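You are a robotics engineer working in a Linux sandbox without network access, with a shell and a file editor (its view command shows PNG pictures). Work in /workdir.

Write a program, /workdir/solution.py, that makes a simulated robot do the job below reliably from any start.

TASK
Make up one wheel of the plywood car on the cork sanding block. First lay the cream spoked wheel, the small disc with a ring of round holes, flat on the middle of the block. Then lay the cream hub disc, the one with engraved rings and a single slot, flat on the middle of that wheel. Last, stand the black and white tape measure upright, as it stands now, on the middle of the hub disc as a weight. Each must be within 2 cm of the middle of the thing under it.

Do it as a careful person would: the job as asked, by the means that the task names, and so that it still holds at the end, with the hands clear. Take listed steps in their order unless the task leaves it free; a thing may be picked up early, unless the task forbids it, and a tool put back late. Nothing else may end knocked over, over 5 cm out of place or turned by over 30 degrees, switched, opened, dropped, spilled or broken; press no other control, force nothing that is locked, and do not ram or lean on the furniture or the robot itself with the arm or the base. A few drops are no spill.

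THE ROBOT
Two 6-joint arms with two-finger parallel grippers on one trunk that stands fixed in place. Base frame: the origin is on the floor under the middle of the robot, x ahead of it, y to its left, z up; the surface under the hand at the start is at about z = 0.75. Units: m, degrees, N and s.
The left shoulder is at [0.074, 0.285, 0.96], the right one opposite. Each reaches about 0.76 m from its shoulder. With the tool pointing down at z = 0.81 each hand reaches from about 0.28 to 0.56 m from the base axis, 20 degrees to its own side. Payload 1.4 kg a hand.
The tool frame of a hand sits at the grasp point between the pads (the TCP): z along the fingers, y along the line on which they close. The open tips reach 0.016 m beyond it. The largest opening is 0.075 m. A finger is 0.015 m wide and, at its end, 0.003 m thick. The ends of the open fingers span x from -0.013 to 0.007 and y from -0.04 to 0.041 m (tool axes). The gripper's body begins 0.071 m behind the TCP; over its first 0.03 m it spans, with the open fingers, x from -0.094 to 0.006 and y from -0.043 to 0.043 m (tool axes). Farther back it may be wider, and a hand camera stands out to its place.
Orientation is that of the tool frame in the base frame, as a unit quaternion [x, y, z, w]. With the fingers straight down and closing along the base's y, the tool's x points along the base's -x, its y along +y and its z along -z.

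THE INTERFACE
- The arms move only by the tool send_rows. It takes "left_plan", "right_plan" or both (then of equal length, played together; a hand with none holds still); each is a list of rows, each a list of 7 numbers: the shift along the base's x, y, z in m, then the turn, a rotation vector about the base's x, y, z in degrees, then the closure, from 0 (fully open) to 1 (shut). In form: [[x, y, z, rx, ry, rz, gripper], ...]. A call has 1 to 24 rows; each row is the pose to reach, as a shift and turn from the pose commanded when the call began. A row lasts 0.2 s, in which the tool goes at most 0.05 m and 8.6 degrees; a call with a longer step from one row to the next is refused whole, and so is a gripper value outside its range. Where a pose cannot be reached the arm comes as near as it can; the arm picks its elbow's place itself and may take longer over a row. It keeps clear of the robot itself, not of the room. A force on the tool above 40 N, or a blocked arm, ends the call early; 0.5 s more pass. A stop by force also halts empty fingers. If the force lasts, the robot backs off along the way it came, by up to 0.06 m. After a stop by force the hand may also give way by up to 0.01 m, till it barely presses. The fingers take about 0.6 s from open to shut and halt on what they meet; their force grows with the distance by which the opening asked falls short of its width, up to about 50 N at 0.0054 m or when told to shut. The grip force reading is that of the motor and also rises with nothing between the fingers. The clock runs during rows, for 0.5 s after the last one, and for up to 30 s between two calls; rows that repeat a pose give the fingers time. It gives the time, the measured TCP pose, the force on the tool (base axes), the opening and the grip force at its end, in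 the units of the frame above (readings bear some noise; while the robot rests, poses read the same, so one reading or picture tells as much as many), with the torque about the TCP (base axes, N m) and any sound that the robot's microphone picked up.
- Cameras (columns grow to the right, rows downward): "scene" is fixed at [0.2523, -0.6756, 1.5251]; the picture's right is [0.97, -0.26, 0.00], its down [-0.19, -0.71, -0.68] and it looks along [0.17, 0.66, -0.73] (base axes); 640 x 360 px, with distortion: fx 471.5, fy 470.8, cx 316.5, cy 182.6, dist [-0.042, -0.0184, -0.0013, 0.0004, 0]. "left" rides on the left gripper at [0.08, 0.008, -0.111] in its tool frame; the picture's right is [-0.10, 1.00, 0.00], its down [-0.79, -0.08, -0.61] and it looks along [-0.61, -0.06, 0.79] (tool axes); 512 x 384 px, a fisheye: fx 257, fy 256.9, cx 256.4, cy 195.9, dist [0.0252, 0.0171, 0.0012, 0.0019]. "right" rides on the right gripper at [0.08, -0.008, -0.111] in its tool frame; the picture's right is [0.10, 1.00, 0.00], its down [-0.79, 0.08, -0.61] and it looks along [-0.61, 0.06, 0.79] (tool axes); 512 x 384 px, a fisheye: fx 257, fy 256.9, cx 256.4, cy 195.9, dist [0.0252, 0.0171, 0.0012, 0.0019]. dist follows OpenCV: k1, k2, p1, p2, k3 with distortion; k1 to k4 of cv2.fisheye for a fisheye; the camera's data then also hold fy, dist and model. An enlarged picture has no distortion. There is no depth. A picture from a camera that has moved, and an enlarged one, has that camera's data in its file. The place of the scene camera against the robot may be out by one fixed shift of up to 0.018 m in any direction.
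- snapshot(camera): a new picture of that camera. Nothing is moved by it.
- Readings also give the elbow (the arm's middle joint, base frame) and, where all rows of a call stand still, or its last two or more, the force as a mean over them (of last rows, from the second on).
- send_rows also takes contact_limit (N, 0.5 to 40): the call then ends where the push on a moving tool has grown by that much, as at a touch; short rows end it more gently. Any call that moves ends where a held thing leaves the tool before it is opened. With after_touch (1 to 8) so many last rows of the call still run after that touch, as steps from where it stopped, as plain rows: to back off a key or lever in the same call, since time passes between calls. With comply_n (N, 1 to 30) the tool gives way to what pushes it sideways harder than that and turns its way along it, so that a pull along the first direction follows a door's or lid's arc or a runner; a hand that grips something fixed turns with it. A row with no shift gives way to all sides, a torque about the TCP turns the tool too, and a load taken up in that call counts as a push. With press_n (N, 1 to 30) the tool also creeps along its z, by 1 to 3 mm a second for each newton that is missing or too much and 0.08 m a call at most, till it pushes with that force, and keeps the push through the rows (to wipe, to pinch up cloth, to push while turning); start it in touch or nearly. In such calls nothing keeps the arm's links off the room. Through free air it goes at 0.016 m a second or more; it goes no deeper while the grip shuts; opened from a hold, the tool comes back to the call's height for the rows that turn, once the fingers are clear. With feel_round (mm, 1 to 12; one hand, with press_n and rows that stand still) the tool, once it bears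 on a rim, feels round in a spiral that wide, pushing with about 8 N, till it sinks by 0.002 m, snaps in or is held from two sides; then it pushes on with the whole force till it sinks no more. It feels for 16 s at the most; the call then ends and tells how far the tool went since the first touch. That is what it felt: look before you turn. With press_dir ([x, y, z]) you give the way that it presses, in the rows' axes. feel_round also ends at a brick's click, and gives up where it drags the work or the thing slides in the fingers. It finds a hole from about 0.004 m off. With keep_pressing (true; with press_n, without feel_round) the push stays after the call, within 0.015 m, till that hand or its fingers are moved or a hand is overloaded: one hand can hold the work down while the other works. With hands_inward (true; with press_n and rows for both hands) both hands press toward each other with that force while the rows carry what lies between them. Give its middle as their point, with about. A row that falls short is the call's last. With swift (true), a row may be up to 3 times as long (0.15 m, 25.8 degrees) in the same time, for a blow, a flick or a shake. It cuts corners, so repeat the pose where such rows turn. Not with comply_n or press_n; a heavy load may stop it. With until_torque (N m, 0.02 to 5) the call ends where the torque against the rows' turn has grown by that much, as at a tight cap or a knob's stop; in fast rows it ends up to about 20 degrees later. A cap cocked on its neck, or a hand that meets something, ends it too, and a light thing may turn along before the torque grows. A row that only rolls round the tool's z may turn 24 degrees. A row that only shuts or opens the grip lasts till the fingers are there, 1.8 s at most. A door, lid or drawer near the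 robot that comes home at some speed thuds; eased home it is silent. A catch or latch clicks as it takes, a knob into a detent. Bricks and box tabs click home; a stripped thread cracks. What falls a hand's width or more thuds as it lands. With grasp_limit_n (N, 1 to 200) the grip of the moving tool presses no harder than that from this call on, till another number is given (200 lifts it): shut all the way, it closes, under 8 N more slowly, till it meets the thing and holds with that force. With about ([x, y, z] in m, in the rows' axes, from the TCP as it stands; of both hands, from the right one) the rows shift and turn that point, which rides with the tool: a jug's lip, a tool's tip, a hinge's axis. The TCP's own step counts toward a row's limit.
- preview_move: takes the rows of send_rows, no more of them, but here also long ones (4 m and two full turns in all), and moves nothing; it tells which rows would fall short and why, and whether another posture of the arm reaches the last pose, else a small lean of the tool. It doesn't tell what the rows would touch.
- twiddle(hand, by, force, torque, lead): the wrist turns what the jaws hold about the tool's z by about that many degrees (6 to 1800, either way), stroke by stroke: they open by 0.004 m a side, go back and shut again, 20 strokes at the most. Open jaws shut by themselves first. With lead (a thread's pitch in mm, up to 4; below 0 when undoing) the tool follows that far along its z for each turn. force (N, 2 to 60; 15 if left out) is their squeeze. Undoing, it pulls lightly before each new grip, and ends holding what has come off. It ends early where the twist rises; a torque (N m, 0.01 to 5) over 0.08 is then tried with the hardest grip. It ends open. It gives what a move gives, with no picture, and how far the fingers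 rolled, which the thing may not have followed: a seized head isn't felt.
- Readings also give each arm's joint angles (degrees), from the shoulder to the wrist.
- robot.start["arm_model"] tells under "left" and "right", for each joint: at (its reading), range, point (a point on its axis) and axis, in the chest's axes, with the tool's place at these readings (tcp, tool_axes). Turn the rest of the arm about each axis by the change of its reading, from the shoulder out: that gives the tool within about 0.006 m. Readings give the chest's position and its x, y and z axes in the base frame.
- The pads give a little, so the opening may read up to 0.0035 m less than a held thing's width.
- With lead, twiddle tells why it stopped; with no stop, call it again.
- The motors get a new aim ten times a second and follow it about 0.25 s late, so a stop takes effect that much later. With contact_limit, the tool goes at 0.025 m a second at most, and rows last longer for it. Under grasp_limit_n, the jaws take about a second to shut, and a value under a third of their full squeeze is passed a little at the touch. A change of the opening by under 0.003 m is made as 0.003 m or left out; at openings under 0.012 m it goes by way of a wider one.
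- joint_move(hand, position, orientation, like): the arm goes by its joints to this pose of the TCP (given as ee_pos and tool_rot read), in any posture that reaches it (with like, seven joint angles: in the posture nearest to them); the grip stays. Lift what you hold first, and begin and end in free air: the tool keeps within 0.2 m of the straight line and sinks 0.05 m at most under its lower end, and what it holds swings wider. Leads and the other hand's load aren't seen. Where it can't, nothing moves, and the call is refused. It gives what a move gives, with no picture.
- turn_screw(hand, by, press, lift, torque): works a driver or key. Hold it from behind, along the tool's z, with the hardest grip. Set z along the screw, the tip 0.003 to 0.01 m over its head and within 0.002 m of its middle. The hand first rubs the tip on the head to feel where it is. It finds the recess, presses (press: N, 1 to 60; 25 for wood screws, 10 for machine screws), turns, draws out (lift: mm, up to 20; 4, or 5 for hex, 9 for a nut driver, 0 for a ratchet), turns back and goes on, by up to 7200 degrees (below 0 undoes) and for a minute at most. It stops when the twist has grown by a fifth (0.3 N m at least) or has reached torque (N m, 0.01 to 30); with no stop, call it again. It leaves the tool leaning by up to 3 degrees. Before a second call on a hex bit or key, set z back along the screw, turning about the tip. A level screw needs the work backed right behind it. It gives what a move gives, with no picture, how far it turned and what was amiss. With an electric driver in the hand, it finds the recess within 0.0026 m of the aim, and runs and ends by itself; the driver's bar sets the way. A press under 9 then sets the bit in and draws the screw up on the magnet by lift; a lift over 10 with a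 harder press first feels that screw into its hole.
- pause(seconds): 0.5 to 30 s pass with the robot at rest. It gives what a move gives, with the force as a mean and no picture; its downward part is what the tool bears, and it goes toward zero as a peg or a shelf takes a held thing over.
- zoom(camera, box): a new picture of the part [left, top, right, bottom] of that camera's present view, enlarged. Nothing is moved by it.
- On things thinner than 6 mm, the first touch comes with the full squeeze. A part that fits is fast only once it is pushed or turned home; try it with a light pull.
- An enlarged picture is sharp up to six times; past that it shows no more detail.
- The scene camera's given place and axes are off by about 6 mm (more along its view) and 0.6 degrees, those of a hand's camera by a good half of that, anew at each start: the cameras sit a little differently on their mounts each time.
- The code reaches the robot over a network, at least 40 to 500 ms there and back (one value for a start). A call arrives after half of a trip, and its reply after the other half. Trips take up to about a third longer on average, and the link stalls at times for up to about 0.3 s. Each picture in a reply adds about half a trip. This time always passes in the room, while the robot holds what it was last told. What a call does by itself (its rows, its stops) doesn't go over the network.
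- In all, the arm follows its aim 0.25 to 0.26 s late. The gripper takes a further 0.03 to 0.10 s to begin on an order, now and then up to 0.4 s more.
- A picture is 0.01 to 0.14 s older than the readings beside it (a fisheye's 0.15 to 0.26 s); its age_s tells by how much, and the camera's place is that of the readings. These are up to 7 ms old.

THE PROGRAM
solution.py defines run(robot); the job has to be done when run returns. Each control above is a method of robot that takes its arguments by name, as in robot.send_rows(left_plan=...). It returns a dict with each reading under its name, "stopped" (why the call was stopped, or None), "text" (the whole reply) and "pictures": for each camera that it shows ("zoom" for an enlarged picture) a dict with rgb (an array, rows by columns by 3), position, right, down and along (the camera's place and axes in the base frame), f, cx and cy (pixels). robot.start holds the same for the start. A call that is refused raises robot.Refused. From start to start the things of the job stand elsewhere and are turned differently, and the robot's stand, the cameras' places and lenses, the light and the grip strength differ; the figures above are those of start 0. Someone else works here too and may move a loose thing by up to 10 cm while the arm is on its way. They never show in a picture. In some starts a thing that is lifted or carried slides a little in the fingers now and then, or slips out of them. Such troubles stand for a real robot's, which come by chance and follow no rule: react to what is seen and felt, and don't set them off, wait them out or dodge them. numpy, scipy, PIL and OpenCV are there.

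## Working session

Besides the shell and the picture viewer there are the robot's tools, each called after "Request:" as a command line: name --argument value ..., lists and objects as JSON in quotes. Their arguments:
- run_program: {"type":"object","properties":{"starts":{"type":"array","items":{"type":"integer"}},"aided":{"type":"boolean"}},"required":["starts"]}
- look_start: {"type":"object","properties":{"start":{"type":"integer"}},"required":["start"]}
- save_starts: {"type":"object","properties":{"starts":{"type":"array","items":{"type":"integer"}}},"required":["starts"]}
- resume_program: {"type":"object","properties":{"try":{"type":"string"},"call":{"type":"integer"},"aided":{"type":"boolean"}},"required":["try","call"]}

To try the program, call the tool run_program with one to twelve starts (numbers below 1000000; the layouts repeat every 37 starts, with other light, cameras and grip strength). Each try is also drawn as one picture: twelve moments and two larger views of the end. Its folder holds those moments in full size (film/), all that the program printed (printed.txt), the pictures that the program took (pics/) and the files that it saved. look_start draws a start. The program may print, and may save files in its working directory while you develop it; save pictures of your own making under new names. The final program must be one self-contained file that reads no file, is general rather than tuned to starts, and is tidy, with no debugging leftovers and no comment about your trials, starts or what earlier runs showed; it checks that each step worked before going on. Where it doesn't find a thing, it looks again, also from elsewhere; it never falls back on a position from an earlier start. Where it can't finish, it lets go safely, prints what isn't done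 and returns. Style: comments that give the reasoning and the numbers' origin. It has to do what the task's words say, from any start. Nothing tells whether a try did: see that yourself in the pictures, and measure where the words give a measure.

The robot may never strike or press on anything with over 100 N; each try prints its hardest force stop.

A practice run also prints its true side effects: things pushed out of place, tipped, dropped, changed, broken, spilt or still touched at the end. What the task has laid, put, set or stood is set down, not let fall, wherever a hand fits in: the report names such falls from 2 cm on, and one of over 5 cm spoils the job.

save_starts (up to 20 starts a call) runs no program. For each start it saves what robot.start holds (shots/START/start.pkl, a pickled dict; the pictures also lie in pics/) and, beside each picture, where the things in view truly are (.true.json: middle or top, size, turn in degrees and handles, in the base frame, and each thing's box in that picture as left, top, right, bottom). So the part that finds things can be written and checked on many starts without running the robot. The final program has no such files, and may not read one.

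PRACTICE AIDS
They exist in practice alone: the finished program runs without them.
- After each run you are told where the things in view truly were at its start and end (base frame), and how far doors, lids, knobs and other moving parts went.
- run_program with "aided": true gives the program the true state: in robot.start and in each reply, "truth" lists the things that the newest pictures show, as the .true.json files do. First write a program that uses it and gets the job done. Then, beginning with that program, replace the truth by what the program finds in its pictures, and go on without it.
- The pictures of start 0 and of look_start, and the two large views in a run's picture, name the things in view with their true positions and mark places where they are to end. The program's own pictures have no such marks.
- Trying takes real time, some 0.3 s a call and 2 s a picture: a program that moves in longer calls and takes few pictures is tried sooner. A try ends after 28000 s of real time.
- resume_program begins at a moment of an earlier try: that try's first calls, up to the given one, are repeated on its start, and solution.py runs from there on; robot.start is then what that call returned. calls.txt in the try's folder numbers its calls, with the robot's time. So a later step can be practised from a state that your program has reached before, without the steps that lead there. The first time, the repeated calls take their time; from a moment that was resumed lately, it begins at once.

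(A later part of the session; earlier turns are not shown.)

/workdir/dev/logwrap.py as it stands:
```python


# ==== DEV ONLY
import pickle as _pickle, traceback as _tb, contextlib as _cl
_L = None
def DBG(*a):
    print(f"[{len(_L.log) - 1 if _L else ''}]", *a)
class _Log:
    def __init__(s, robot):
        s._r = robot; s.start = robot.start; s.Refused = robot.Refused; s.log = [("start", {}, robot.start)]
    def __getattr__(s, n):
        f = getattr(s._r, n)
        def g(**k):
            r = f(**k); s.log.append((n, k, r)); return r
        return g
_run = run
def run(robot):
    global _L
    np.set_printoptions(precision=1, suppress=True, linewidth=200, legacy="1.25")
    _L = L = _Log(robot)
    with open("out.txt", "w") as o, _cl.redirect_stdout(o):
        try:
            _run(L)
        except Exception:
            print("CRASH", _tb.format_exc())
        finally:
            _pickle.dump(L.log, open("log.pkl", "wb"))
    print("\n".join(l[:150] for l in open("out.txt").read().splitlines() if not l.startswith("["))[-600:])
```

Request:
run_program --starts '[21,24,26,27,28,29,30,31,33,34]' --aided true

```text
start 21: the program ran to its end; ended at 367 s after 253 calls; force stops 0; side effects: none; picture: runs/014_start21/film.png
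truly, at the start (base frame, m): spoked wheel middle [0.524, -0.027, 0.751], turned 150.0 degrees; sanding block middle [0.424, -0.014, 0.765], turned 77.0 degrees; hub disc middle [0.519, 0.077, 0.751], turned -95.0 degrees; tape measure middle [0.377, 0.28, 0.783], turned 0.0 degrees; side panel middle [0.585, 0.14, 0.807], turned 18.0 degrees; seat side middle [0.592, -0.026, 0.751], turned -68.0 degrees; floor plate middle [0.597, -0.049, 0.754], turned -123.0 degrees; windscreen frame middle [0.585, 0.168, 0.789], turned 108.0 degrees; wing mirror middle [0.566, 0.239, 0.751], turned 40.0 degrees; axle bar middle [0.58, -0.2, 0.751], turned -90.0 degrees; side panel middle [0.58, 0.156, 0.757], turned 18.0 degrees; steering wheel middle [0.588, 0.154, 0.771], turned 108.0 degrees; dashboard middle [0.566, 0.091, 0.751], turned -109.0 degrees; bulkhead middle [0.608, 0.148, 0.78], turned 108.0 degrees; spent plywood sheet middle [0.57, 0.375, 0.751], turned 7.0 degrees; console rib middle [0.59, 0.09, 0.751], turned -99.0 degrees
truly, at the end (base frame, m): spoked wheel middle [0.421, -0.011, 0.781], turned 150.0 degrees; sanding block middle [0.424, -0.014, 0.765], turned 77.0 degrees; hub disc middle [0.419, -0.013, 0.784], turned -125.0 degrees; tape measure middle [0.42, -0.013, 0.819], turned -1.0 degrees; display base middle [0.505, -0.555, 0.756], turned -90.0 degrees; instruction sheet middle [0.525, 0.565, 0.75], its own corners [[0.415, 0.631, 0.75], [0.426, 0.484, 0.751], [0.635, 0.498, 0.75], [0.625, 0.646, 0.75]], 100% lying open; spent plywood sheet middle [0.57, 0.375, 0.751], turned 7.0 degrees; rear bumper middle [0.579, -0.3, 0.751], turned -90.0 degrees; wing mirror middle [0.566, 0.239, 0.751], turned 40.0 degrees; front bumper middle [0.609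, -0.36, 0.751], turned -90.0 degrees; axle bar middle [0.58, -0.2, 0.751], turned -90.0 degrees; windscreen frame middle [0.585, 0.168, 0.789], turned 108.0 degrees; side panel middle [0.585, 0.14, 0.807], turned 18.0 degrees; side panel middle [0.58, 0.156, 0.757], turned 18.0 degrees; belly plate middle [0.622, 0.223, 0.751], turned -78.0 degrees
Trouble: the left arm stopped in row 9 (left hand): the held thing left the tool; the commanded pose is now the measured one
Trouble: the right arm stopped in row 12 (right hand): the held thing left the tool; the commanded pose is now the measured one
done

start 24: the program ran to its end; ended at 219 s after 164 calls; force stops 0; side effects: none; picture: runs/014_start24/film.png
truly, at the start (base frame, m): spoked wheel middle [0.426, -0.104, 0.751], turned -43.0 degrees; sanding block middle [0.415, -0.018, 0.765], turned -93.0 degrees; hub disc middle [0.526, -0.078, 0.751], turned -167.0 degrees; tape measure middle [0.418, 0.25, 0.783], turned 0.0 degrees; side panel middle [0.585, 0.09, 0.807], turned 18.0 degrees; wing mirror middle [0.566, 0.189, 0.751], turned 40.0 degrees; windscreen frame middle [0.585, 0.118, 0.789], turned 108.0 degrees; steering wheel middle [0.588, 0.104, 0.771], turned 108.0 degrees; side panel middle [0.58, 0.106, 0.757], turned 18.0 degrees; spent plywood sheet middle [0.57, 0.325, 0.751], turned 7.0 degrees; bulkhead middle [0.608, 0.098, 0.78], turned 108.0 degrees; dashboard middle [0.566, 0.041, 0.751], turned -109.0 degrees; belly plate middle [0.622, 0.173, 0.751], turned -78.0 degrees; bonnet middle [0.628, 0.168, 0.76], turned -89.0 degrees; boot lid middle [0.629, 0.179, 0.757], turned -74.0 degrees; console rib middle [0.59, 0.04, 0.751], turned -99.0 degrees
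truly, at the end (base frame, m): spoked wheel middle [0.413, -0.015, 0.781], turned -43.0 degrees; sanding block middle [0.415, -0.018, 0.765], turned -93.0 degrees; hub disc middle [0.412, -0.014, 0.784], turned -168.0 degrees; tape measure middle [0.413, -0.011, 0.819], turned 2.0 degrees; display base middle [0.505, -0.605, 0.756], turned -90.0 degrees; rear bumper middle [0.579, -0.35, 0.751], turned -90.0 degrees; spent plywood sheet middle [0.57, 0.325, 0.751], turned 7.0 degrees; front bumper middle [0.609, -0.41, 0.751], turned -90.0 degrees; axle bar middle [0.58, -0.25, 0.751], turned -90.0 degrees; wing mirror middle [0.566, 0.189, 0.751], turned 40.0 degrees; nose panel middle [0.631, -0.25, 0.751], turned -90.0 degrees
done

start 26: the program ran to its end; ended at 249 s after 167 calls; force stops 0; side effects: none; picture: runs/014_start26/film.png
truly, at the start (base frame, m): spoked wheel middle [0.384, -0.127, 0.751], turned 135.0 degrees; sanding block middle [0.369, -0.007, 0.765], turned 12.0 degrees; hub disc middle [0.502, -0.043, 0.751], turned 80.0 degrees; tape measure middle [0.431, 0.1, 0.783], turned 0.0 degrees; axle bar middle [0.58, -0.25, 0.751], turned -90.0 degrees; side panel middle [0.585, 0.09, 0.807], turned 18.0 degrees; floor plate middle [0.597, -0.099, 0.754], turned -123.0 degrees; windscreen frame middle [0.585, 0.118, 0.789], turned 108.0 degrees; seat side middle [0.592, -0.076, 0.751], turned -68.0 degrees; side panel middle [0.58, 0.106, 0.757], turned 18.0 degrees; steering wheel middle [0.588, 0.104, 0.771], turned 108.0 degrees; rear bumper middle [0.579, -0.35, 0.751], turned -90.0 degrees; dashboard middle [0.566, 0.041, 0.751], turned -109.0 degrees; wing mirror middle [0.566, 0.189, 0.751], turned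 40.0 degrees; nose panel middle [0.631, -0.25, 0.751], turned -90.0 degrees; bulkhead middle [0.608, 0.098, 0.78], turned 108.0 degrees
truly, at the end (base frame, m): spoked wheel middle [0.368, -0.009, 0.781], turned 135.0 degrees; sanding block middle [0.369, -0.007, 0.765], turned 12.0 degrees; hub disc middle [0.369, -0.009, 0.784], turned 90.0 degrees; tape measure middle [0.367, -0.008, 0.819], turned 0.0 degrees; instruction sheet middle [0.525, 0.515, 0.75], its own corners [[0.415, 0.581, 0.75], [0.426, 0.434, 0.751], [0.635, 0.448, 0.75], [0.625, 0.596, 0.75]], 100% lying open; display base middle [0.505, -0.605, 0.756], turned -90.0 degrees; spent plywood sheet middle [0.57, 0.325, 0.751], turned 7.0 degrees; rear bumper middle [0.579, -0.35, 0.751], turned -90.0 degrees; front bumper middle [0.609, -0.41, 0.751], turned -90.0 degrees; axle bar middle [0.58, -0.25, 0.751], turned -90.0 degrees; wing mirror middle [0.566, 0.189, 0.751], turned 40.0 degrees
done

start 27: the program ran to its end; ended at 247 s after 182 calls; force stops 0; side effects: none; picture: runs/014_start27/film.png
truly, at the start (base frame, m): spoked wheel middle [0.419, -0.281, 0.751], turned -132.0 degrees; sanding block middle [0.434, -0.117, 0.765], turned -90.0 degrees; hub disc middle [0.518, -0.055, 0.751], turned 174.0 degrees; tape measure middle [0.369, 0.081, 0.783], turned 0.0 degrees; side panel middle [0.585, 0.04, 0.807], turned 18.0 degrees; windscreen frame middle [0.585, 0.069, 0.789], turned 108.0 degrees; wing mirror middle [0.566, 0.139, 0.751], turned 40.0 degrees; side panel middle [0.58, 0.056, 0.757], turned 18.0 degrees; steering wheel middle [0.588, 0.055, 0.771], turned 108.0 degrees; dashboard middle [0.566, -0.009, 0.751], turned -109.0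 degrees; steering column middle [0.598, 0.056, 0.771], turned 18.0 degrees; bulkhead middle [0.608, 0.048, 0.78], turned 108.0 degrees; console rib middle [0.59, -0.01, 0.751], turned -99.0 degrees; belly plate middle [0.622, 0.123, 0.751], turned -78.0 degrees; bonnet middle [0.628, 0.118, 0.76], turned -89.0 degrees; boot lid middle [0.629, 0.129, 0.757], turned -74.0 degrees
truly, at the end (base frame, m): spoked wheel middle [0.431, -0.116, 0.781], turned -127.0 degrees; sanding block middle [0.434, -0.117, 0.765], turned -90.0 degrees; hub disc middle [0.431, -0.117, 0.784], turned 174.0 degrees; tape measure middle [0.427, -0.118, 0.819], turned 0.0 degrees; instruction sheet middle [0.525, 0.465, 0.75], its own corners [[0.415, 0.531, 0.75], [0.425, 0.384, 0.751], [0.635, 0.399, 0.75], [0.625, 0.546, 0.75]], 100% lying open; rear bumper middle [0.579, -0.4, 0.751], turned -90.0 degrees; display base middle [0.505, -0.655, 0.756], turned -90.0 degrees; axle bar middle [0.58, -0.3, 0.751], turned -90.0 degrees; spent plywood sheet middle [0.57, 0.275, 0.751], turned 7.0 degrees; front bumper middle [0.61, -0.46, 0.751], turned -90.0 degrees; nose panel middle [0.631, -0.3, 0.751], turned -90.0 degrees
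done

start 28: the program ran to its end; ended at 321 s after 210 calls; force stops 0; side effects: none; picture: runs/014_start28/film.png
truly, at the start (base frame, m): spoked wheel middle [0.501, -0.093, 0.751], turned 135.0 degrees; sanding block middle [0.373, 0.095, 0.765], turned -167.0 degrees; hub disc middle [0.402, -0.001, 0.751], turned 98.0 degrees; tape measure middle [0.49, 0.254, 0.783], turned 0.0 degrees; display base middle [0.505, -0.555, 0.756], turned -90.0 degrees; side panel middle [0.585, 0.14, 0.807], turned 18.0 degrees; windscreen frame middle [0.585, 0.168, 0.789], turned 108.0 degrees; steering wheel middle [0.588, 0.154, 0.771], turned 108.0 degrees; side panel middle [0.58, 0.156, 0.757], turned 18.0 degrees; steering column middle [0.598, 0.156, 0.771], turned 18.0 degrees; bulkhead middle [0.608, 0.148, 0.78], turned 108.0 degrees; spent plywood sheet middle [0.57, 0.375, 0.751], turned 7.0 degrees; dashboard middle [0.566, 0.091, 0.751], turned -109.0 degrees; front bumper middle [0.609, -0.36, 0.751], turned -90.0 degrees; belly plate middle [0.622, 0.223, 0.751], turned -78.0 degrees; rear bumper middle [0.579, -0.3, 0.751], turned -90.0 degrees
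truly, at the end (base frame, m): spoked wheel middle [0.362, 0.109, 0.781], turned 132.0 degrees; sanding block middle [0.362, 0.11, 0.765], turned -156.0 degrees; hub disc middle [0.363, 0.108, 0.784], turned 99.0 degrees; tape measure middle [0.362, 0.108, 0.819], turned 0.0 degrees; display base middle [0.505, -0.555, 0.756], turned -90.0 degrees; instruction sheet middle [0.525, 0.565, 0.75], its own corners [[0.415, 0.631, 0.75], [0.426, 0.484, 0.751], [0.635, 0.498, 0.75], [0.625, 0.646, 0.75]], 100% lying open; spent plywood sheet middle [0.57, 0.375, 0.751], turned 7.0 degrees; rear bumper middle [0.579, -0.3, 0.751], turned -90.0 degrees; wing mirror middle [0.566, 0.239, 0.751], turned 40.0 degrees; axle bar middle [0.58, -0.2, 0.751], turned -90.0 degrees; windscreen frame middle [0.585, 0.168, 0.789], turned 108.0 degrees; side panel middle [0.585, 0.14, 0.807], turned 18.0 degrees; side panel middle [0.58, 0.156, 0.757], turned 18.0 degrees; belly plate middle [0.622, 0.223, 0.751], turned -78.0 degrees; boot lid middle [0.629, 0.229, 0.757], turned -74.0 degrees; steering wheel middle [0.588, 0.154, 0.771], turned 108.0 degrees
Trouble: the right arm cannot reach the spoked wheel's place with this grip
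done

start 29: the program ran to its end; ended at 418 s after 289 calls; force stops 0; side effects: none; picture: runs/014_start29/film.png
truly, at the start (base frame, m): spoked wheel middle [0.509, -0.077, 0.751], turned -63.0 degrees; sanding block middle [0.409, -0.045, 0.765], turned -130.0 degrees; hub disc middle [0.531, -0.147, 0.751], turned -38.0 degrees; tape measure middle [0.428, 0.047, 0.783], turned 0.0 degrees; side panel middle [0.585, 0.09, 0.807], turned 18.0 degrees; axle bar middle [0.58, -0.25, 0.751], turned -90.0 degrees; dashboard middle [0.566, 0.041, 0.751], turned -109.0 degrees; windscreen frame middle [0.585, 0.118, 0.789], turned 108.0 degrees; side panel middle [0.58, 0.106, 0.757], turned 18.0 degrees; steering wheel middle [0.588, 0.104, 0.771], turned 108.0 degrees; steering column middle [0.598, 0.106, 0.771], turned 18.0 degrees; console rib middle [0.59, 0.04, 0.751], turned -99.0 degrees; floor plate middle [0.597, -0.099, 0.754], turned -123.0 degrees; bulkhead middle [0.608, 0.098, 0.78], turned 108.0 degrees; seat side middle [0.592, -0.076, 0.751], turned -68.0 degrees; rear bumper middle [0.579, -0.35, 0.751], turned -90.0 degrees
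truly, at the end (base frame, m): spoked wheel middle [0.408, -0.047, 0.781], turned -103.0 degrees; sanding block middle [0.409, -0.045, 0.765], turned -130.0 degrees; hub disc middle [0.406, -0.048, 0.784], turned -39.0 degrees; tape measure middle [0.406, -0.047, 0.819], turned -1.0 degrees; display base middle [0.505, -0.605, 0.756], turned -90.0 degrees; rear bumper middle [0.579, -0.35, 0.751], turned -90.0 degrees; spent plywood sheet middle [0.57, 0.325, 0.751], turned 7.0 degrees; front bumper middle [0.609, -0.41, 0.751], turned -90.0 degrees; axle bar middle [0.58, -0.25, 0.751], turned -90.0 degrees; wing mirror middle [0.566, 0.189, 0.751], turned 40.0 degrees; nose panel middle [0.631, -0.25, 0.751], turned -90.0 degrees
Trouble: the left arm cannot reach the tape measure's place with this grip
Trouble: the left arm cannot reach the tape measure's place with this grip
Trouble: the left arm cannot reach the tape measure's place with this grip
done

start 30: the program ran to its end; ended at 301 s after 192 calls; force stops 0; side effects: none; picture: runs/014_start30/film.png
truly, at the start (base frame, m): spoked wheel middle [0.522, -0.254, 0.751], turned 147.0 degrees; sanding block middle [0.404, -0.013, 0.765], turned -83.0 degrees; hub disc middle [0.489, 0.016, 0.751], turned 121.0 degrees; tape measure middle [0.379, 0.222, 0.783], turned 0.0 degrees; side panel middle [0.585, 0.09, 0.807], turned 18.0 degrees; wing mirror middle [0.566, 0.189, 0.751], turned 40.0 degrees; windscreen frame middle [0.585, 0.118, 0.789], turned 108.0 degrees; side panel middle [0.58, 0.106, 0.757], turned 18.0 degrees; steering wheel middle [0.588, 0.104, 0.771], turned 108.0 degrees; bulkhead middle [0.608, 0.098, 0.78], turned 108.0 degrees; spent plywood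 sheet middle [0.57, 0.325, 0.751], turned 7.0 degrees; dashboard middle [0.566, 0.041, 0.751], turned -109.0 degrees; belly plate middle [0.622, 0.173, 0.751], turned -78.0 degrees; bonnet middle [0.628, 0.168, 0.76], turned -89.0 degrees; boot lid middle [0.629, 0.179, 0.757], turned -74.0 degrees; console rib middle [0.59, 0.04, 0.751], turned -99.0 degrees
truly, at the end (base frame, m): spoked wheel middle [0.401, -0.012, 0.781], turned 178.0 degrees; sanding block middle [0.403, -0.012, 0.765], turned -82.0 degrees; hub disc middle [0.4, -0.014, 0.784], turned 121.0 degrees; tape measure middle [0.398, -0.013, 0.819], turned 0.0 degrees; instruction sheet middle [0.525, 0.515, 0.75], its own corners [[0.415, 0.581, 0.75], [0.426, 0.434, 0.751], [0.635, 0.448, 0.75], [0.625, 0.596, 0.75]], 100% lying open; display base middle [0.505, -0.605, 0.756], turned -90.0 degrees; rear bumper middle [0.579, -0.35, 0.751], turned -90.0 degrees; spent plywood sheet middle [0.57, 0.325, 0.751], turned 7.0 degrees; front bumper middle [0.609, -0.41, 0.751], turned -90.0 degrees; axle bar middle [0.58, -0.25, 0.751], turned -90.0 degrees; wing mirror middle [0.566, 0.189, 0.751], turned 40.0 degrees; nose panel middle [0.631, -0.25, 0.751], turned -90.0 degrees
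done

start 31: the program ran to its end; ended at 793 s after 753 calls; force stops 0; side effects: none; picture: runs/014_start31/film.png
truly, at the start (base frame, m): spoked wheel middle [0.37, -0.297, 0.751], turned -143.0 degrees; sanding block middle [0.389, -0.028, 0.765], turned -135.0 degrees; hub disc middle [0.491, -0.197, 0.751], turned -66.0 degrees; tape measure middle [0.449, 0.185, 0.783], turned 0.0 degrees; side panel middle [0.585, 0.04, 0.807], turned 18.0 degrees; windscreen frame middle [0.585, 0.068, 0.789], turned 108.0 degrees; side panel middle [0.58, 0.056, 0.757], turned 18.0 degrees; dashboard middle [0.566, -0.009, 0.751], turned -109.0 degrees; steering wheel middle [0.588, 0.054, 0.771], turned 108.0 degrees; wing mirror middle [0.566, 0.139, 0.751], turned 40.0 degrees; bulkhead middle [0.608, 0.048, 0.78], turned 108.0 degrees; console rib middle [0.59, -0.01, 0.751], turned -99.0 degrees; axle bar middle [0.58, -0.3, 0.751], turned -90.0 degrees; belly plate middle [0.622, 0.123, 0.751], turned -78.0 degrees; bonnet middle [0.628, 0.118, 0.76], turned -89.0 degrees; floor plate middle [0.597, -0.149, 0.754], turned -123.0 degrees
truly, at the end (base frame, m): spoked wheel middle [0.419, 0.115, 0.751], turned -137.0 degrees; sanding block middle [0.393, -0.028, 0.765], turned -135.0 degrees; hub disc middle [0.42, 0.116, 0.754], turned -66.0 degrees; tape measure middle [0.301, 0.056, 0.783], turned 14.0 degrees; instruction sheet middle [0.525, 0.465, 0.75], its own corners [[0.415, 0.531, 0.75], [0.426, 0.384, 0.751], [0.635, 0.398, 0.75], [0.625, 0.546, 0.75]], 100% lying open; rear bumper middle [0.579, -0.4, 0.751], turned -90.0 degrees; display base middle [0.505, -0.655, 0.756], turned -90.0 degrees; axle bar middle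 [0.58, -0.3, 0.751], turned -90.0 degrees; spent plywood sheet middle [0.57, 0.275, 0.751], turned 7.0 degrees; front bumper middle [0.609, -0.46, 0.751], turned -90.0 degrees; nose panel middle [0.631, -0.3, 0.751], turned -90.0 degrees
Trouble: the left arm stopped in row 5 (left hand): the held thing left the tool; the commanded pose is now the measured one
Trouble: the spoked wheel is no longer where it was
Trouble: no camera shows the spoked wheel
Trouble: no camera shows the spoked wheel
Trouble: no camera shows the spoked wheel
Trouble: no camera shows the spoked wheel
Trouble: no camera shows the spoked wheel
not done

start 33: the program ran to its end; ended at 823 s after 871 calls; force stops 0; side effects: none; picture: runs/014_start33/film.png
truly, at the start (base frame, m): spoked wheel middle [0.56, -0.156, 0.751], turned 177.0 degrees; sanding block middle [0.369, -0.062, 0.765], turned -49.0 degrees; hub disc middle [0.507, -0.118, 0.751], turned -26.0 degrees; tape measure middle [0.444, 0.039, 0.783], turned 0.0 degrees; side panel middle [0.585, 0.09, 0.807], turned 18.0 degrees; windscreen frame middle [0.585, 0.118, 0.789], turned 108.0 degrees; dashboard middle [0.566, 0.041, 0.751], turned -109.0 degrees; side panel middle [0.58, 0.106, 0.757], turned 18.0 degrees; steering wheel middle [0.588, 0.104, 0.771], turned 108.0 degrees; axle bar middle [0.58, -0.25, 0.751], turned -90.0 degrees; wing mirror middle [0.566, 0.189, 0.751], turned 40.0 degrees; console rib middle [0.59, 0.04, 0.751], turned -99.0 degrees; bulkhead middle [0.608, 0.098, 0.78], turned 108.0 degrees; rear bumper middle [0.579, -0.35, 0.751], turned -90.0 degrees; floor plate middle [0.597, -0.099, 0.754], turned -123.0 degrees; seat side middle [0.592, -0.076, 0.751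], turned -68.0 degrees
truly, at the end (base frame, m): spoked wheel middle [0.299, 0.063, 0.751], turned 177.0 degrees; sanding block middle [0.37, -0.062, 0.765], turned -49.0 degrees; hub disc middle [0.299, 0.063, 0.754], turned -25.0 degrees; tape measure middle [0.444, 0.039, 0.783], turned 0.0 degrees; instruction sheet middle [0.525, 0.515, 0.75], its own corners [[0.415, 0.581, 0.75], [0.426, 0.434, 0.751], [0.635, 0.448, 0.75], [0.625, 0.596, 0.75]], 100% lying open; display base middle [0.505, -0.605, 0.756], turned -90.0 degrees; rear bumper middle [0.579, -0.35, 0.751], turned -90.0 degrees; spent plywood sheet middle [0.57, 0.325, 0.751], turned 7.0 degrees; front bumper middle [0.609, -0.41, 0.751], turned -90.0 degrees; axle bar middle [0.58, -0.25, 0.751], turned -90.0 degrees; wing mirror middle [0.566, 0.189, 0.751], turned 40.0 degrees; nose panel middle [0.631, -0.25, 0.751], turned -90.0 degrees
Trouble: the spoked wheel is no longer where it was
Trouble: no camera shows the spoked wheel
Trouble: no camera shows the spoked wheel
Trouble: no camera shows the spoked wheel
Trouble: no camera shows the spoked wheel
Trouble: no camera shows the spoked wheel
Trouble: no camera shows the spoked wheel
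Trouble: no camera shows the spoked wheel
Trouble: no camera shows the spoked wheel
not done

start 34: the program ran to its end; ended at 213 s after 192 calls; force stops 0; side effects: none; picture: runs/014_start34/film.png
truly, at the start (base frame, m): spoked wheel middle [0.437, -0.096, 0.751], turned -43.0 degrees; sanding block middle [0.388, 0.003, 0.765], turned 158.0 degrees; hub disc middle [0.529, -0.033, 0.751], turned -138.0 degrees; tape measure middle [0.423, 0.182, 0.783], turned 0.0 degrees; display base middle [0.505, -0.605, 0.756], turned -90.0 degrees; front bumper middle [0.61, -0.41, 0.751], turned -90.0 degrees; rear bumper middle [0.579, -0.35, 0.751], turned -90.0 degrees; side panel middle [0.585, 0.09, 0.807], turned 18.0 degrees; windscreen frame middle [0.585, 0.119, 0.789], turned 108.0 degrees; wing mirror middle [0.566, 0.189, 0.751], turned 40.0 degrees; side panel middle [0.58, 0.106, 0.757], turned 18.0 degrees; steering wheel middle [0.588, 0.105, 0.771], turned 108.0 degrees; steering column middle [0.598, 0.106, 0.771], turned 18.0 degrees; tin of beeswax middle [0.68, -0.57, 0.762], turned -90.0 degrees; dashboard middle [0.566, 0.041, 0.751], turned -109.0 degrees; bulkhead middle [0.608, 0.098, 0.78], turned 108.0 degrees
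truly, at the end (base frame, m): spoked wheel middle [0.387, 0.002, 0.781], turned -43.0 degrees; sanding block middle [0.388, 0.003, 0.765], turned 158.0 degrees; hub disc middle [0.388, 0.003, 0.784], turned -138.0 degrees; tape measure middle [0.387, 0.006, 0.819], turned 0.0 degrees; instruction sheet middle [0.525, 0.515, 0.75], its own corners [[0.415, 0.581, 0.75], [0.425, 0.434, 0.751], [0.635, 0.449, 0.75], [0.625, 0.596, 0.75]], 100% lying open; display base middle [0.505, -0.605, 0.756], turned -90.0 degrees; spent plywood sheet middle [0.57, 0.325, 0.751], turned 7.0 degrees; rear bumper middle [0.579, -0.35, 0.751], turned -90.0 degrees; front bumper middle [0.61, -0.41, 0.751], turned -90.0 degrees; axle bar middle [0.58, -0.25, 0.751], turned -90.0 degrees; wing mirror middle [0.566, 0.189, 0.751], turned 40.0 degrees
done
```

```bash
cd /workdir && ls . src dev runs | head -150 && wc -l src/*.py && cat dev/build.sh
```

```text
.:
dev
pics
runs
shots
solution.py
src
src_v1
start0
tmp

dev:
build.sh
calls.py
core.py
events.py
explore_head.py
geo.py
kin.py
logwrap.py
mont.py
pic.py
sub.py
vis0.py

runs:
003_start0
004_start0
004_start9
005_start25
005_start4
006_start25
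006_start4
007_start16
007_start32
007_start9
008_start0
008_start17
008_start4
009_start1
009_start10
009_start11
009_start12
009_start13
009_start17
009_start2
009_start3
009_start5
009_start6
009_start7
009_start8
010_start8
011_start10
011_start3
011_start35
011_start8
012_start3
013_start14
013_start15
013_start18
013_start19
013_start20
013_start21
013_start22
013_start23
014_start21
014_start24
014_start26
014_start27
014_start28
014_start29
014_start30
014_start31
014_start33
014_start34

src:
a_head.py
b2_solid.py
b_vis.py
c_arm.py
d_bench.py
e_job.py
  152 src/a_head.py
   75 src/b2_solid.py
  244 src/b_vis.py
  256 src/c_arm.py
  243 src/d_bench.py
  364 src/e_job.py
 1334 total
#!/bin/bash
# dev build by default; "final" strips the DBG lines and leaves the log wrapper out
cd /workdir
P="src/a_head.py src/b_vis.py src/b2_solid.py src/c_arm.py src/d_bench.py src/e_job.py"
cat $P dev/logwrap.py > dev/core.py
if [ "$1" = final ]; then cat $P | grep -v '^ *DBG(' > solution.py; else cp dev/core.py solution.py; fi
python -c "import solution" && wc -l solution.py
```

```bash
cd /workdir && cat src/a_head.py src/b_vis.py
```

```text
"""Stack the spoked wheel, the hub disc and the tape measure on the cork sanding block.

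The discs are 3 mm thick, so they are pinched by their rims with both fingertips resting on
the mat. That needs the hand level to about a degree, while its readings are 2 to 6 degrees
out. So every close picture of a disc, whose outline gives its place and its plane, goes into
a running calibration of that arm, and every grasp and release is aimed by the hand's own
camera just before it is made. Lengths are in m, angles in degrees unless they are joints'.
"""
import copy
from collections import namedtuple

import cv2
import numpy as np
from scipy import ndimage
from scipy.optimize import least_squares, minimize
from scipy.spatial.transform import Rotation

BLOCK, WHEEL, HUB, TAPE = STACK = ["sanding block", "spoked wheel", "hub disc", "tape measure"]
DISCS = (WHEEL, HUB)

# The table's height is the one given for the robot; the things' sizes are measured.
TABLE = 0.75
PLY = 0.003
SIZE = {BLOCK: np.array([0.110, 0.062, 0.030]), WHEEL: np.array([0.03074, 0.03074, PLY]),
        HUB: np.array([0.0303, 0.0303, PLY]), TAPE: np.array([0.069, 0.033, 0.0676])}
CLUTTER = TABLE + 0.085  # the half-built car, the tallest thing on the mat, is 78 mm high
SAFE = TABLE + 0.14  # a TCP this high clears the finished stack (102 mm) with its fingertips

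# The gripper in its tool frame, from its data sheet: a fingertip ends in a flat edge along x.
OPENING = 0.075
TIP_Z = 0.016
TIP_X = 0.006  # the corner of that edge which faces the hand's camera
PAD_CORNER = np.array([0.006, 0.0, 0.0133])  # the corner that shows in pictures lies a bit higher
# A finger's cross-sections as measured in pictures: z, its least x, its thickness.
FINGER = [(0.016, -0.006, 0.003), (-0.007, -0.031, 0.009), (-0.031, -0.057, 0.02),
          (-0.04, -0.094, 0.024), (-0.066, -0.094, 0.027)]
UP = np.array([0.0, 0.0, 1.0])

Pose = namedtuple("Pose", "point yaw lean")  # TCP; lean tips the fingers about the closing line
Thing = namedtuple("Thing", "name point rot")  # its middle and its axes


class Trouble(Exception):
    """A step did not come off; its text says what was seen or felt."""


def unit(v):
    return v / np.linalg.norm(v, axis=-1, keepdims=True)


def turned(matrices, vectors):
    return np.einsum("...ij,...j->...i", matrices, vectors)


def ramp(values, zero, one):
    return np.clip((values - zero) / (one - zero), 0, 1)


def grid(*axes):
    return np.stack(np.meshgrid(*axes, indexing="ij"), -1).reshape(-1, len(axes))


def circle(normal, count):
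    """Unit vectors round a normal."""
    a = unit(np.cross(normal, [0.0, 1.0, 0.0]))
    angles = np.linspace(0, 2 * np.pi, count, endpoint=False)[:, None]
    return np.cos(angles) * a + np.sin(angles) * np.cross(normal, a)


def tool_axes(yaw, lean):
    """The tool's axes with the closing line level; at 0, 0 the fingers point straight down."""
    angles = np.stack(np.broadcast_arrays(yaw, 180.0 - np.asarray(lean)), -1)
    return Rotation.from_euler("ZY", angles, degrees=True).as_matrix()


def heading(yaw):
    return np.array([np.cos(np.radians(yaw)), np.sin(np.radians(yaw)), 0.0])


def bearing(vector):
    return np.degrees(np.arctan2(vector[1], vector[0]))


def tilt(normal):
    return np.degrees(np.arctan2(np.hypot(normal[0], normal[1]), abs(normal[2])))


def apart(a, b):
    """Distance as seen from above."""
    return float(np.hypot(a[0] - b[0], a[1] - b[1]))


def at_height(point, z):
    return np.array([point[0], point[1], z])


def shifted(pose, shift):
    return pose._replace(point=pose.point + shift)


def between(start, end, shares):
    return [Pose(*(a + (b - a) * share for a, b in zip(start, end))) for share in shares]


def corners(thing):
    """Corners of a thing's convex shape: a box, a disc, or the tape measure's arch."""
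    if thing.name == BLOCK:
        points = grid([-1, 1], [-1, 1], [-1, 1])
    elif thing.name == TAPE:
        arch = np.radians(np.arange(0, 181, 15))
        side = [*zip(np.cos(arch), np.sin(arch)), (-1, -0.9), (-0.9, -1), (0.9, -1), (1, -0.9)]
        points = np.array([[x * size, y, z * size] for x, z in side  # its edges have a 3 mm bevel
                           for y, size in [(-1, 0.906), (-0.8, 1), (0.8, 1), (1, 0.906)]])
    else:
        points = np.vstack([circle(UP, 16) - UP, circle(UP, 16) + UP])
    return thing.point + (points * SIZE[thing.name] / 2) @ thing.rot.T


def top(thing):
    return at_height(thing.point, thing.point[2] + SIZE[thing.name][2] / 2)


def foot(thing):
    return at_height(thing.point, thing.point[2] - SIZE[thing.name][2] / 2)


def distance_to(thing, points):
    beyond = np.abs((points - thing.point) @ thing.rot)
    if thing.name in DISCS:
        beyond[..., 0], beyond[..., 1] = np.hypot(beyond[..., 0], beyond[..., 1]), 0
    return np.linalg.norm(np.maximum(beyond - SIZE[thing.name] / 2, 0), axis=-1)


def gripper_parts(gap, margin):
    """Corners of convex pieces of the gripper, in the tool frame."""
    parts = [grid([TIP_X + margin, -0.094], np.linspace(-0.065, 0.065, 5), [-0.056 + margin, -0.1])]
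    for side in (-1, 1):
        cuts = [grid([TIP_X + margin, x - margin], side * (gap / 2 + np.array([-margin, thick + margin])), [z])
                for z, x, thick in FINGER]
        parts += [np.vstack(pair) for pair in zip(cuts, cuts[1:])]
    return parts


def gripper_points(gap):
    """Points all over the fingers, the body's underside and the camera, in the tool frame."""
    depths, backs, thicks = np.array(FINGER)[::-1].T
    points = [grid(np.linspace(TIP_X, -0.094, 7), np.linspace(-0.065, 0.065, 7), [-0.056]),
              grid([0.03, 0.065, 0.095], [-0.02, 0.02], [-0.097])]
    for z in np.linspace(TIP_Z, -0.04, 9):
        faces = gap / 2 + np.array([0, np.interp(z, depths, thicks)])
        points.append(grid(np.linspace(TIP_X, np.interp(z, depths, backs), 6), np.r_[faces, -faces], [z]))
    return np.vstack(points)


# ---------------------------------------------------------------------------- pictures


def camera_axes(picture):
    axes = np.array([picture["right"], picture["down"], picture["along"]], float).T
    return Rotation.from_matrix(axes).as_matrix()


class View:
    """A picture with its camera. A hand's view follows that arm's calibration as it improves."""

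    def __init__(self, picture, arm=None):
        self.picture, self.arm = picture, arm
        self.rgb = np.asarray(picture["rgb"], np.float32)[..., :3]
        self.focal = np.array([picture["f"], picture.get("fy", picture["f"])], float)
        self.centre = np.array([picture["cx"], picture["cy"]], float)
        if arm:
            self.q, self.width, self.mount = arm.q.copy(), arm.width, arm.mounted(picture)

    def camera(self):
        if not self.arm:
            return np.array(self.picture["position"], float), camera_axes(self.picture)
        place, rot = self.arm.cameras(self.q[None], self.mount[0][None], self.mount[1][None])
        return place[0], rot[0]

    def lens(self, points):
        """Pixels of points in the camera's frame, by OpenCV's lens models."""
        x, y, z = np.moveaxis(points, -1, 0)
        model, k = self.picture.get("model"), self.picture.get("dist")
        if model == "fisheye":
            r = np.hypot(x, y) + 1e-12
            angle = np.minimum(np.arctan2(r, z), 1.5)
            scale = angle * np.polyval([k[3], k[2], k[1], k[0], 1], angle ** 2) / r
            x, y = x * scale, y * scale
        else:
            x, y = x / np.maximum(z, 1e-6), y / np.maximum(z, 1e-6)
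            if k is not None:
                r2 = np.minimum(x * x + y * y, 1.5)  # the polynomial folds back beyond the picture
                scale = np.polyval([k[4], k[1], k[0], 1], r2)
                x, y = (x * scale + 2 * k[2] * x * y + k[3] * (r2 + 2 * x * x),
                        y * scale + 2 * k[3] * x * y + k[2] * (r2 + 2 * y * y))
        return np.stack([x, y], -1) * self.focal + self.centre

    def pixels(self, points):
        place, rot = self.camera()
        return self.lens((points - place) @ rot)

    def box(self, points):
        """A square of the picture round these points; under a sixth of it shows no more."""
        pixels, size = self.pixels(points), np.array(self.rgb.shape[1::-1])
        low, high = pixels.min(0), pixels.max(0)
        half = np.ceil(np.clip((high - low).max() / 2, size.max() / 12, size.min() / 2))
        middle = np.clip((low + high) / 2, half, size - half).round()
        return [int(edge) for edge in np.r_[middle - half, middle + half]]

    def open_part(self):
        """1 where the picture shows the room, 0 at its border and on the hand's own gripper."""
        mask = np.zeros(self.rgb.shape[:2], np.float32)
        mask[2:-2, 2:-2] = 1
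        if self.picture.get("model") == "fisheye":
            rows, columns = np.indices(mask.shape)
            mask[np.hypot(columns - self.centre[0], rows - self.centre[1]) > 1.08 * self.focal[0]] = 0
        if self.arm:
            place, rot = self.mount
            for part in gripper_parts(self.width, margin=0.003):
                pixels = self.lens((part - place - self.arm.errors[12:]) @ rot)
                cv2.fillConvexPoly(mask, cv2.convexHull(pixels.astype(np.int32)), 0)
        return mask


def sample(image, pixels):
    return ndimage.map_coordinates(image, [pixels[..., 1], pixels[..., 0]], order=1, mode="nearest")


def blueness(rgb):
    """About 0.3 to 0.9 on the mat, 0 on what is cream, white or black, -0.3 on cork."""
    return (rgb[..., 2] - rgb[..., 0]) / (rgb[..., 2] + rgb[..., 0] + 20)


def creaminess(rgb):
    """Brightness less colour, so that a disc in shadow still stands out from the lit mat."""
    return np.maximum(rgb.min(-1) - 0.4 * np.abs(rgb[..., 2] - rgb[..., 0]), 0)


class Plan:
    """A picture redrawn on a square in the room, a millimetre to the pixel. The square is
    level, with its columns along x, or else faces the camera."""

    STEP = 0.001

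    def __init__(self, view, centre, half, level=True):
        self.eye, rot = view.camera()
        self.normal = UP if level else unit(self.eye - centre)
        self.axes = np.eye(3)[:2] if level else circle(self.normal, 4)[:2]
        self.corner = centre - half * self.axes.sum(0)
        steps = np.arange(0, 2 * half, self.STEP)
        points = self.corner + steps[:, None] * self.axes[0] + steps[:, None, None] * self.axes[1]
        pixels = view.lens((points - self.eye) @ rot).astype(np.float32)
        shrink = self.STEP * view.focal[0] / np.linalg.norm(centre - self.eye)
        rgb = cv2.GaussianBlur(view.rgb, (0, 0), max(0.3, 0.4 * shrink))
        self.rgb = cv2.remap(rgb, pixels, None, cv2.INTER_LINEAR, borderMode=cv2.BORDER_REPLICATE)
        self.known = cv2.remap(view.open_part(), pixels, None, cv2.INTER_NEAREST)

    def pixels(self, points):
        """Where the camera's rays through these points meet the square."""
        rays = points - self.eye
        hits = self.eye + rays * ((self.corner - self.eye) @ self.normal / (rays @ self.normal))[:, None]
        return (hits - self.corner) @ self.axes.T / self.STEP

    def peaks(self, score, least, reach, count):
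        """The best local maxima of a score within reach of the middle, with their pixels."""
        rows, columns = np.nonzero((score > least) & (score == cv2.dilate(score, np.ones((21, 21)))))
        near = np.hypot(rows - len(score) / 2, columns - len(score) / 2) < reach / self.STEP
        best = sorted(zip(rows[near], columns[near]), key=lambda at: -score[at])[:count]
        return [(self.corner + np.array(at[::-1]) @ self.axes * self.STEP, at) for at in best]


# -- the discs


class Disc(namedtuple("Disc", "name view middle facing")):
    """A disc in a picture: the middle and the normal of its top face in the camera's frame."""

    def thing(self):
        place, rot = self.view.camera()
        normal = rot @ self.facing
        axes = np.vstack([circle(normal, 4)[:2], normal]).T
        return Thing(self.name, place + rot @ self.middle - PLY / 2 * normal, axes)


def round_spots(view, centre, reach, count=5):
    """Bright round spots of about a disc's size at the centre's height, with their radii."""
    plan = Plan(view, centre, reach + 0.02)
    cream = cv2.GaussianBlur(creaminess(plan.rgb), (0, 0), 1.0)
    slopes = np.array(np.gradient(cream))
    slopes *= plan.known / (np.hypot(*slopes) + 3)  # only a slope's direction counts, above noise
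    offsets = np.mgrid[-20:21, -20:21].astype(np.float32)
    distance = np.hypot(*offsets) + 1e-6
    radii = np.arange(13, 18.1, 0.7)  # in mm; an uncalibrated view's scale is up to 15 % out
    votes = []
    for radius in radii:
        ring = np.exp(-((distance - radius) / 0.9) ** 2)
        kernels = -offsets / distance * ring / ring.sum()
        votes.append(sum(cv2.filter2D(slope, -1, kernel) for slope, kernel in zip(slopes, kernels)))
    votes = np.array(votes)
    return [(point, radii[votes[:, at[0], at[1]].argmax()] * plan.STEP)
            for point, at in plan.peaks(votes.max(0), 0.35, reach, count)]


def fit_rim(view, cream, middle, normal, radius):
    """Middle and normal (camera frame) of a disc's top face from its outline, and the share
    of the rim that bears them out."""
    first, tilts = normal, circle(normal, 4)[:2]
    for reach in (0.14, 0.1, 0.06, 0.05):  # of the radius; the wheel's holes end at 0.83
        scale = view.focal[0] / np.linalg.norm(middle)  # pixels a metre at the disc
        spokes = circle(normal, 180)
        radii = radius + np.linspace(-1, 1, 61) * max(reach * radius, 3 / scale)
        profiles = sample(cream, view.lens(middle + radii[:, None] * spokes[:, None]))
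        fall = np.maximum(-np.gradient(profiles, axis=1), 0)
        # The rim is the first strong fall from the inside; beyond it may lie another disc.
        strong = fall > 0.4 * fall.max(1, keepdims=True)
        runs = np.cumsum(strong & ~np.c_[np.zeros(len(strong), bool), strong[:, :-1]], axis=1)
        fall = fall * (strong & (runs == 1))
        found = fall.sum(1) > 0.12 * np.median(profiles.max(1))
        if found.sum() < len(spokes) / 3:
            return middle, normal, 0.0
        rays = middle + ((fall @ radii)[found] / fall.sum(1)[found])[:, None] * spokes[found]

        def misfit(x):
            n = unit(first + x[3:] @ tilts)
            hits = rays * ((x[:3] @ n) / (rays @ n))[:, None]
            return np.r_[(np.linalg.norm(hits - x[:3], axis=1) - radius) * scale, x[3:] * 3]

        fit = least_squares(misfit, np.r_[middle, tilts @ normal], loss="cauchy",
                            f_scale=max(0.3, 0.1 * reach * radius * scale),
                            x_scale=[1, 1, 1, 10, 10])
        middle, normal = fit.x[:3], unit(first + fit.x[3:] @ tilts)
    return middle, normal, np.sum(np.abs(fit.fun[:-2]) < max(0.5, 1.2e-4 * scale)) / len(spokes)


def read_disc(view, point, seeming_radius):
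    """The disc at a round spot of an enlarged picture, or None where it is something else."""
    place, rot = view.camera()
    cream = cv2.GaussianBlur(creaminess(view.rgb), (0, 0), 0.8)
    radius = SIZE[WHEEL][0] / 2
    middle = (point - place) @ rot * radius / seeming_radius
    middle, facing, support = fit_rim(view, cream, middle, UP @ rot, radius)
    if support < 0.55:
        return None
    spokes = circle(facing, 72)
    face, ring, core = (sample(cream, view.lens(middle + share * radius * spokes))
                        for share in (0.9, 0.65, 0.05))
    # The wheel's six holes lie at 0.65 of its radius, where the hub is whole; both are open
    # in the middle. The face by the rim gives the brightness to compare with.
    ring = ring / (face + 5)
    holes = 2 * np.abs(np.fft.rfft(ring)[6]) / len(ring)
    if np.median(face) < 40 or core.mean() > 0.8 * np.median(face):
        return None
    if holes > 0.25:
        name = WHEEL
    elif holes < 0.12 and ring.mean() > 0.75:
        name = HUB
    else:
        return None
    return Disc(name, view, middle * SIZE[name][0] / SIZE[WHEEL][0], facing)


# -- the fingertips


def tip_rays(view):
    """The camera's place, its rays to the near corners of the two pads and those corners
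    (tool frame), or None unless both stand against the mat."""
    red, _, blue = np.moveaxis(cv2.GaussianBlur(view.rgb, (0, 0), 0.8), -1, 0)
    place, rot = view.mount
    pads = PAD_CORNER + np.outer([-0.5, 0.5], [0, view.width, 0])
    rays = []
    for corner in pads:
        # Up and inward in the picture, the pad's corner is the finger's farthest point.
        guess, onward = view.lens((corner + [[0, 0, 0], [0.001, -0.001 * np.sign(corner[1]), 0]] - place) @ rot)
        way = unit(onward - guess)
        reach = 0.012 * view.focal[0] / np.linalg.norm(corner - place)  # 4 times the mount's error
        offsets = np.arange(-reach, reach, 0.25)
        pixels = guess + offsets[:, None, None] * way + offsets[:, None] * [-way[1], way[0]]
        blues = sample(blue - red, pixels)
        labels, _ = ndimage.label(blues < (np.percentile(blues, 3) + np.median(blues)) / 2)
        sizes = np.bincount(labels.ravel())
        sizes[0] = 0
        along, across = np.nonzero(labels == sizes.argmax())
        if np.median(blues) < 60 or not 0.01 < len(along) / labels.size < 0.45:
            return None
        # Cream or cork behind the finger would pass for part of it; the finger is dark.
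        if np.mean(sample(red, pixels[along, across]) > 0.6 * np.median(sample(blue, pixels))) > 0.02:
            return None
        end = along >= along.max() - 2
        pixel = pixels[along[end], across[end]].mean(0)
        if np.linalg.norm(pixel - guess) > 0.8 * reach:
            return None
        rays.append(unit(rot @ np.r_[(pixel - view.centre) / view.focal, 1]))
    return place, np.array(rays), pads
```

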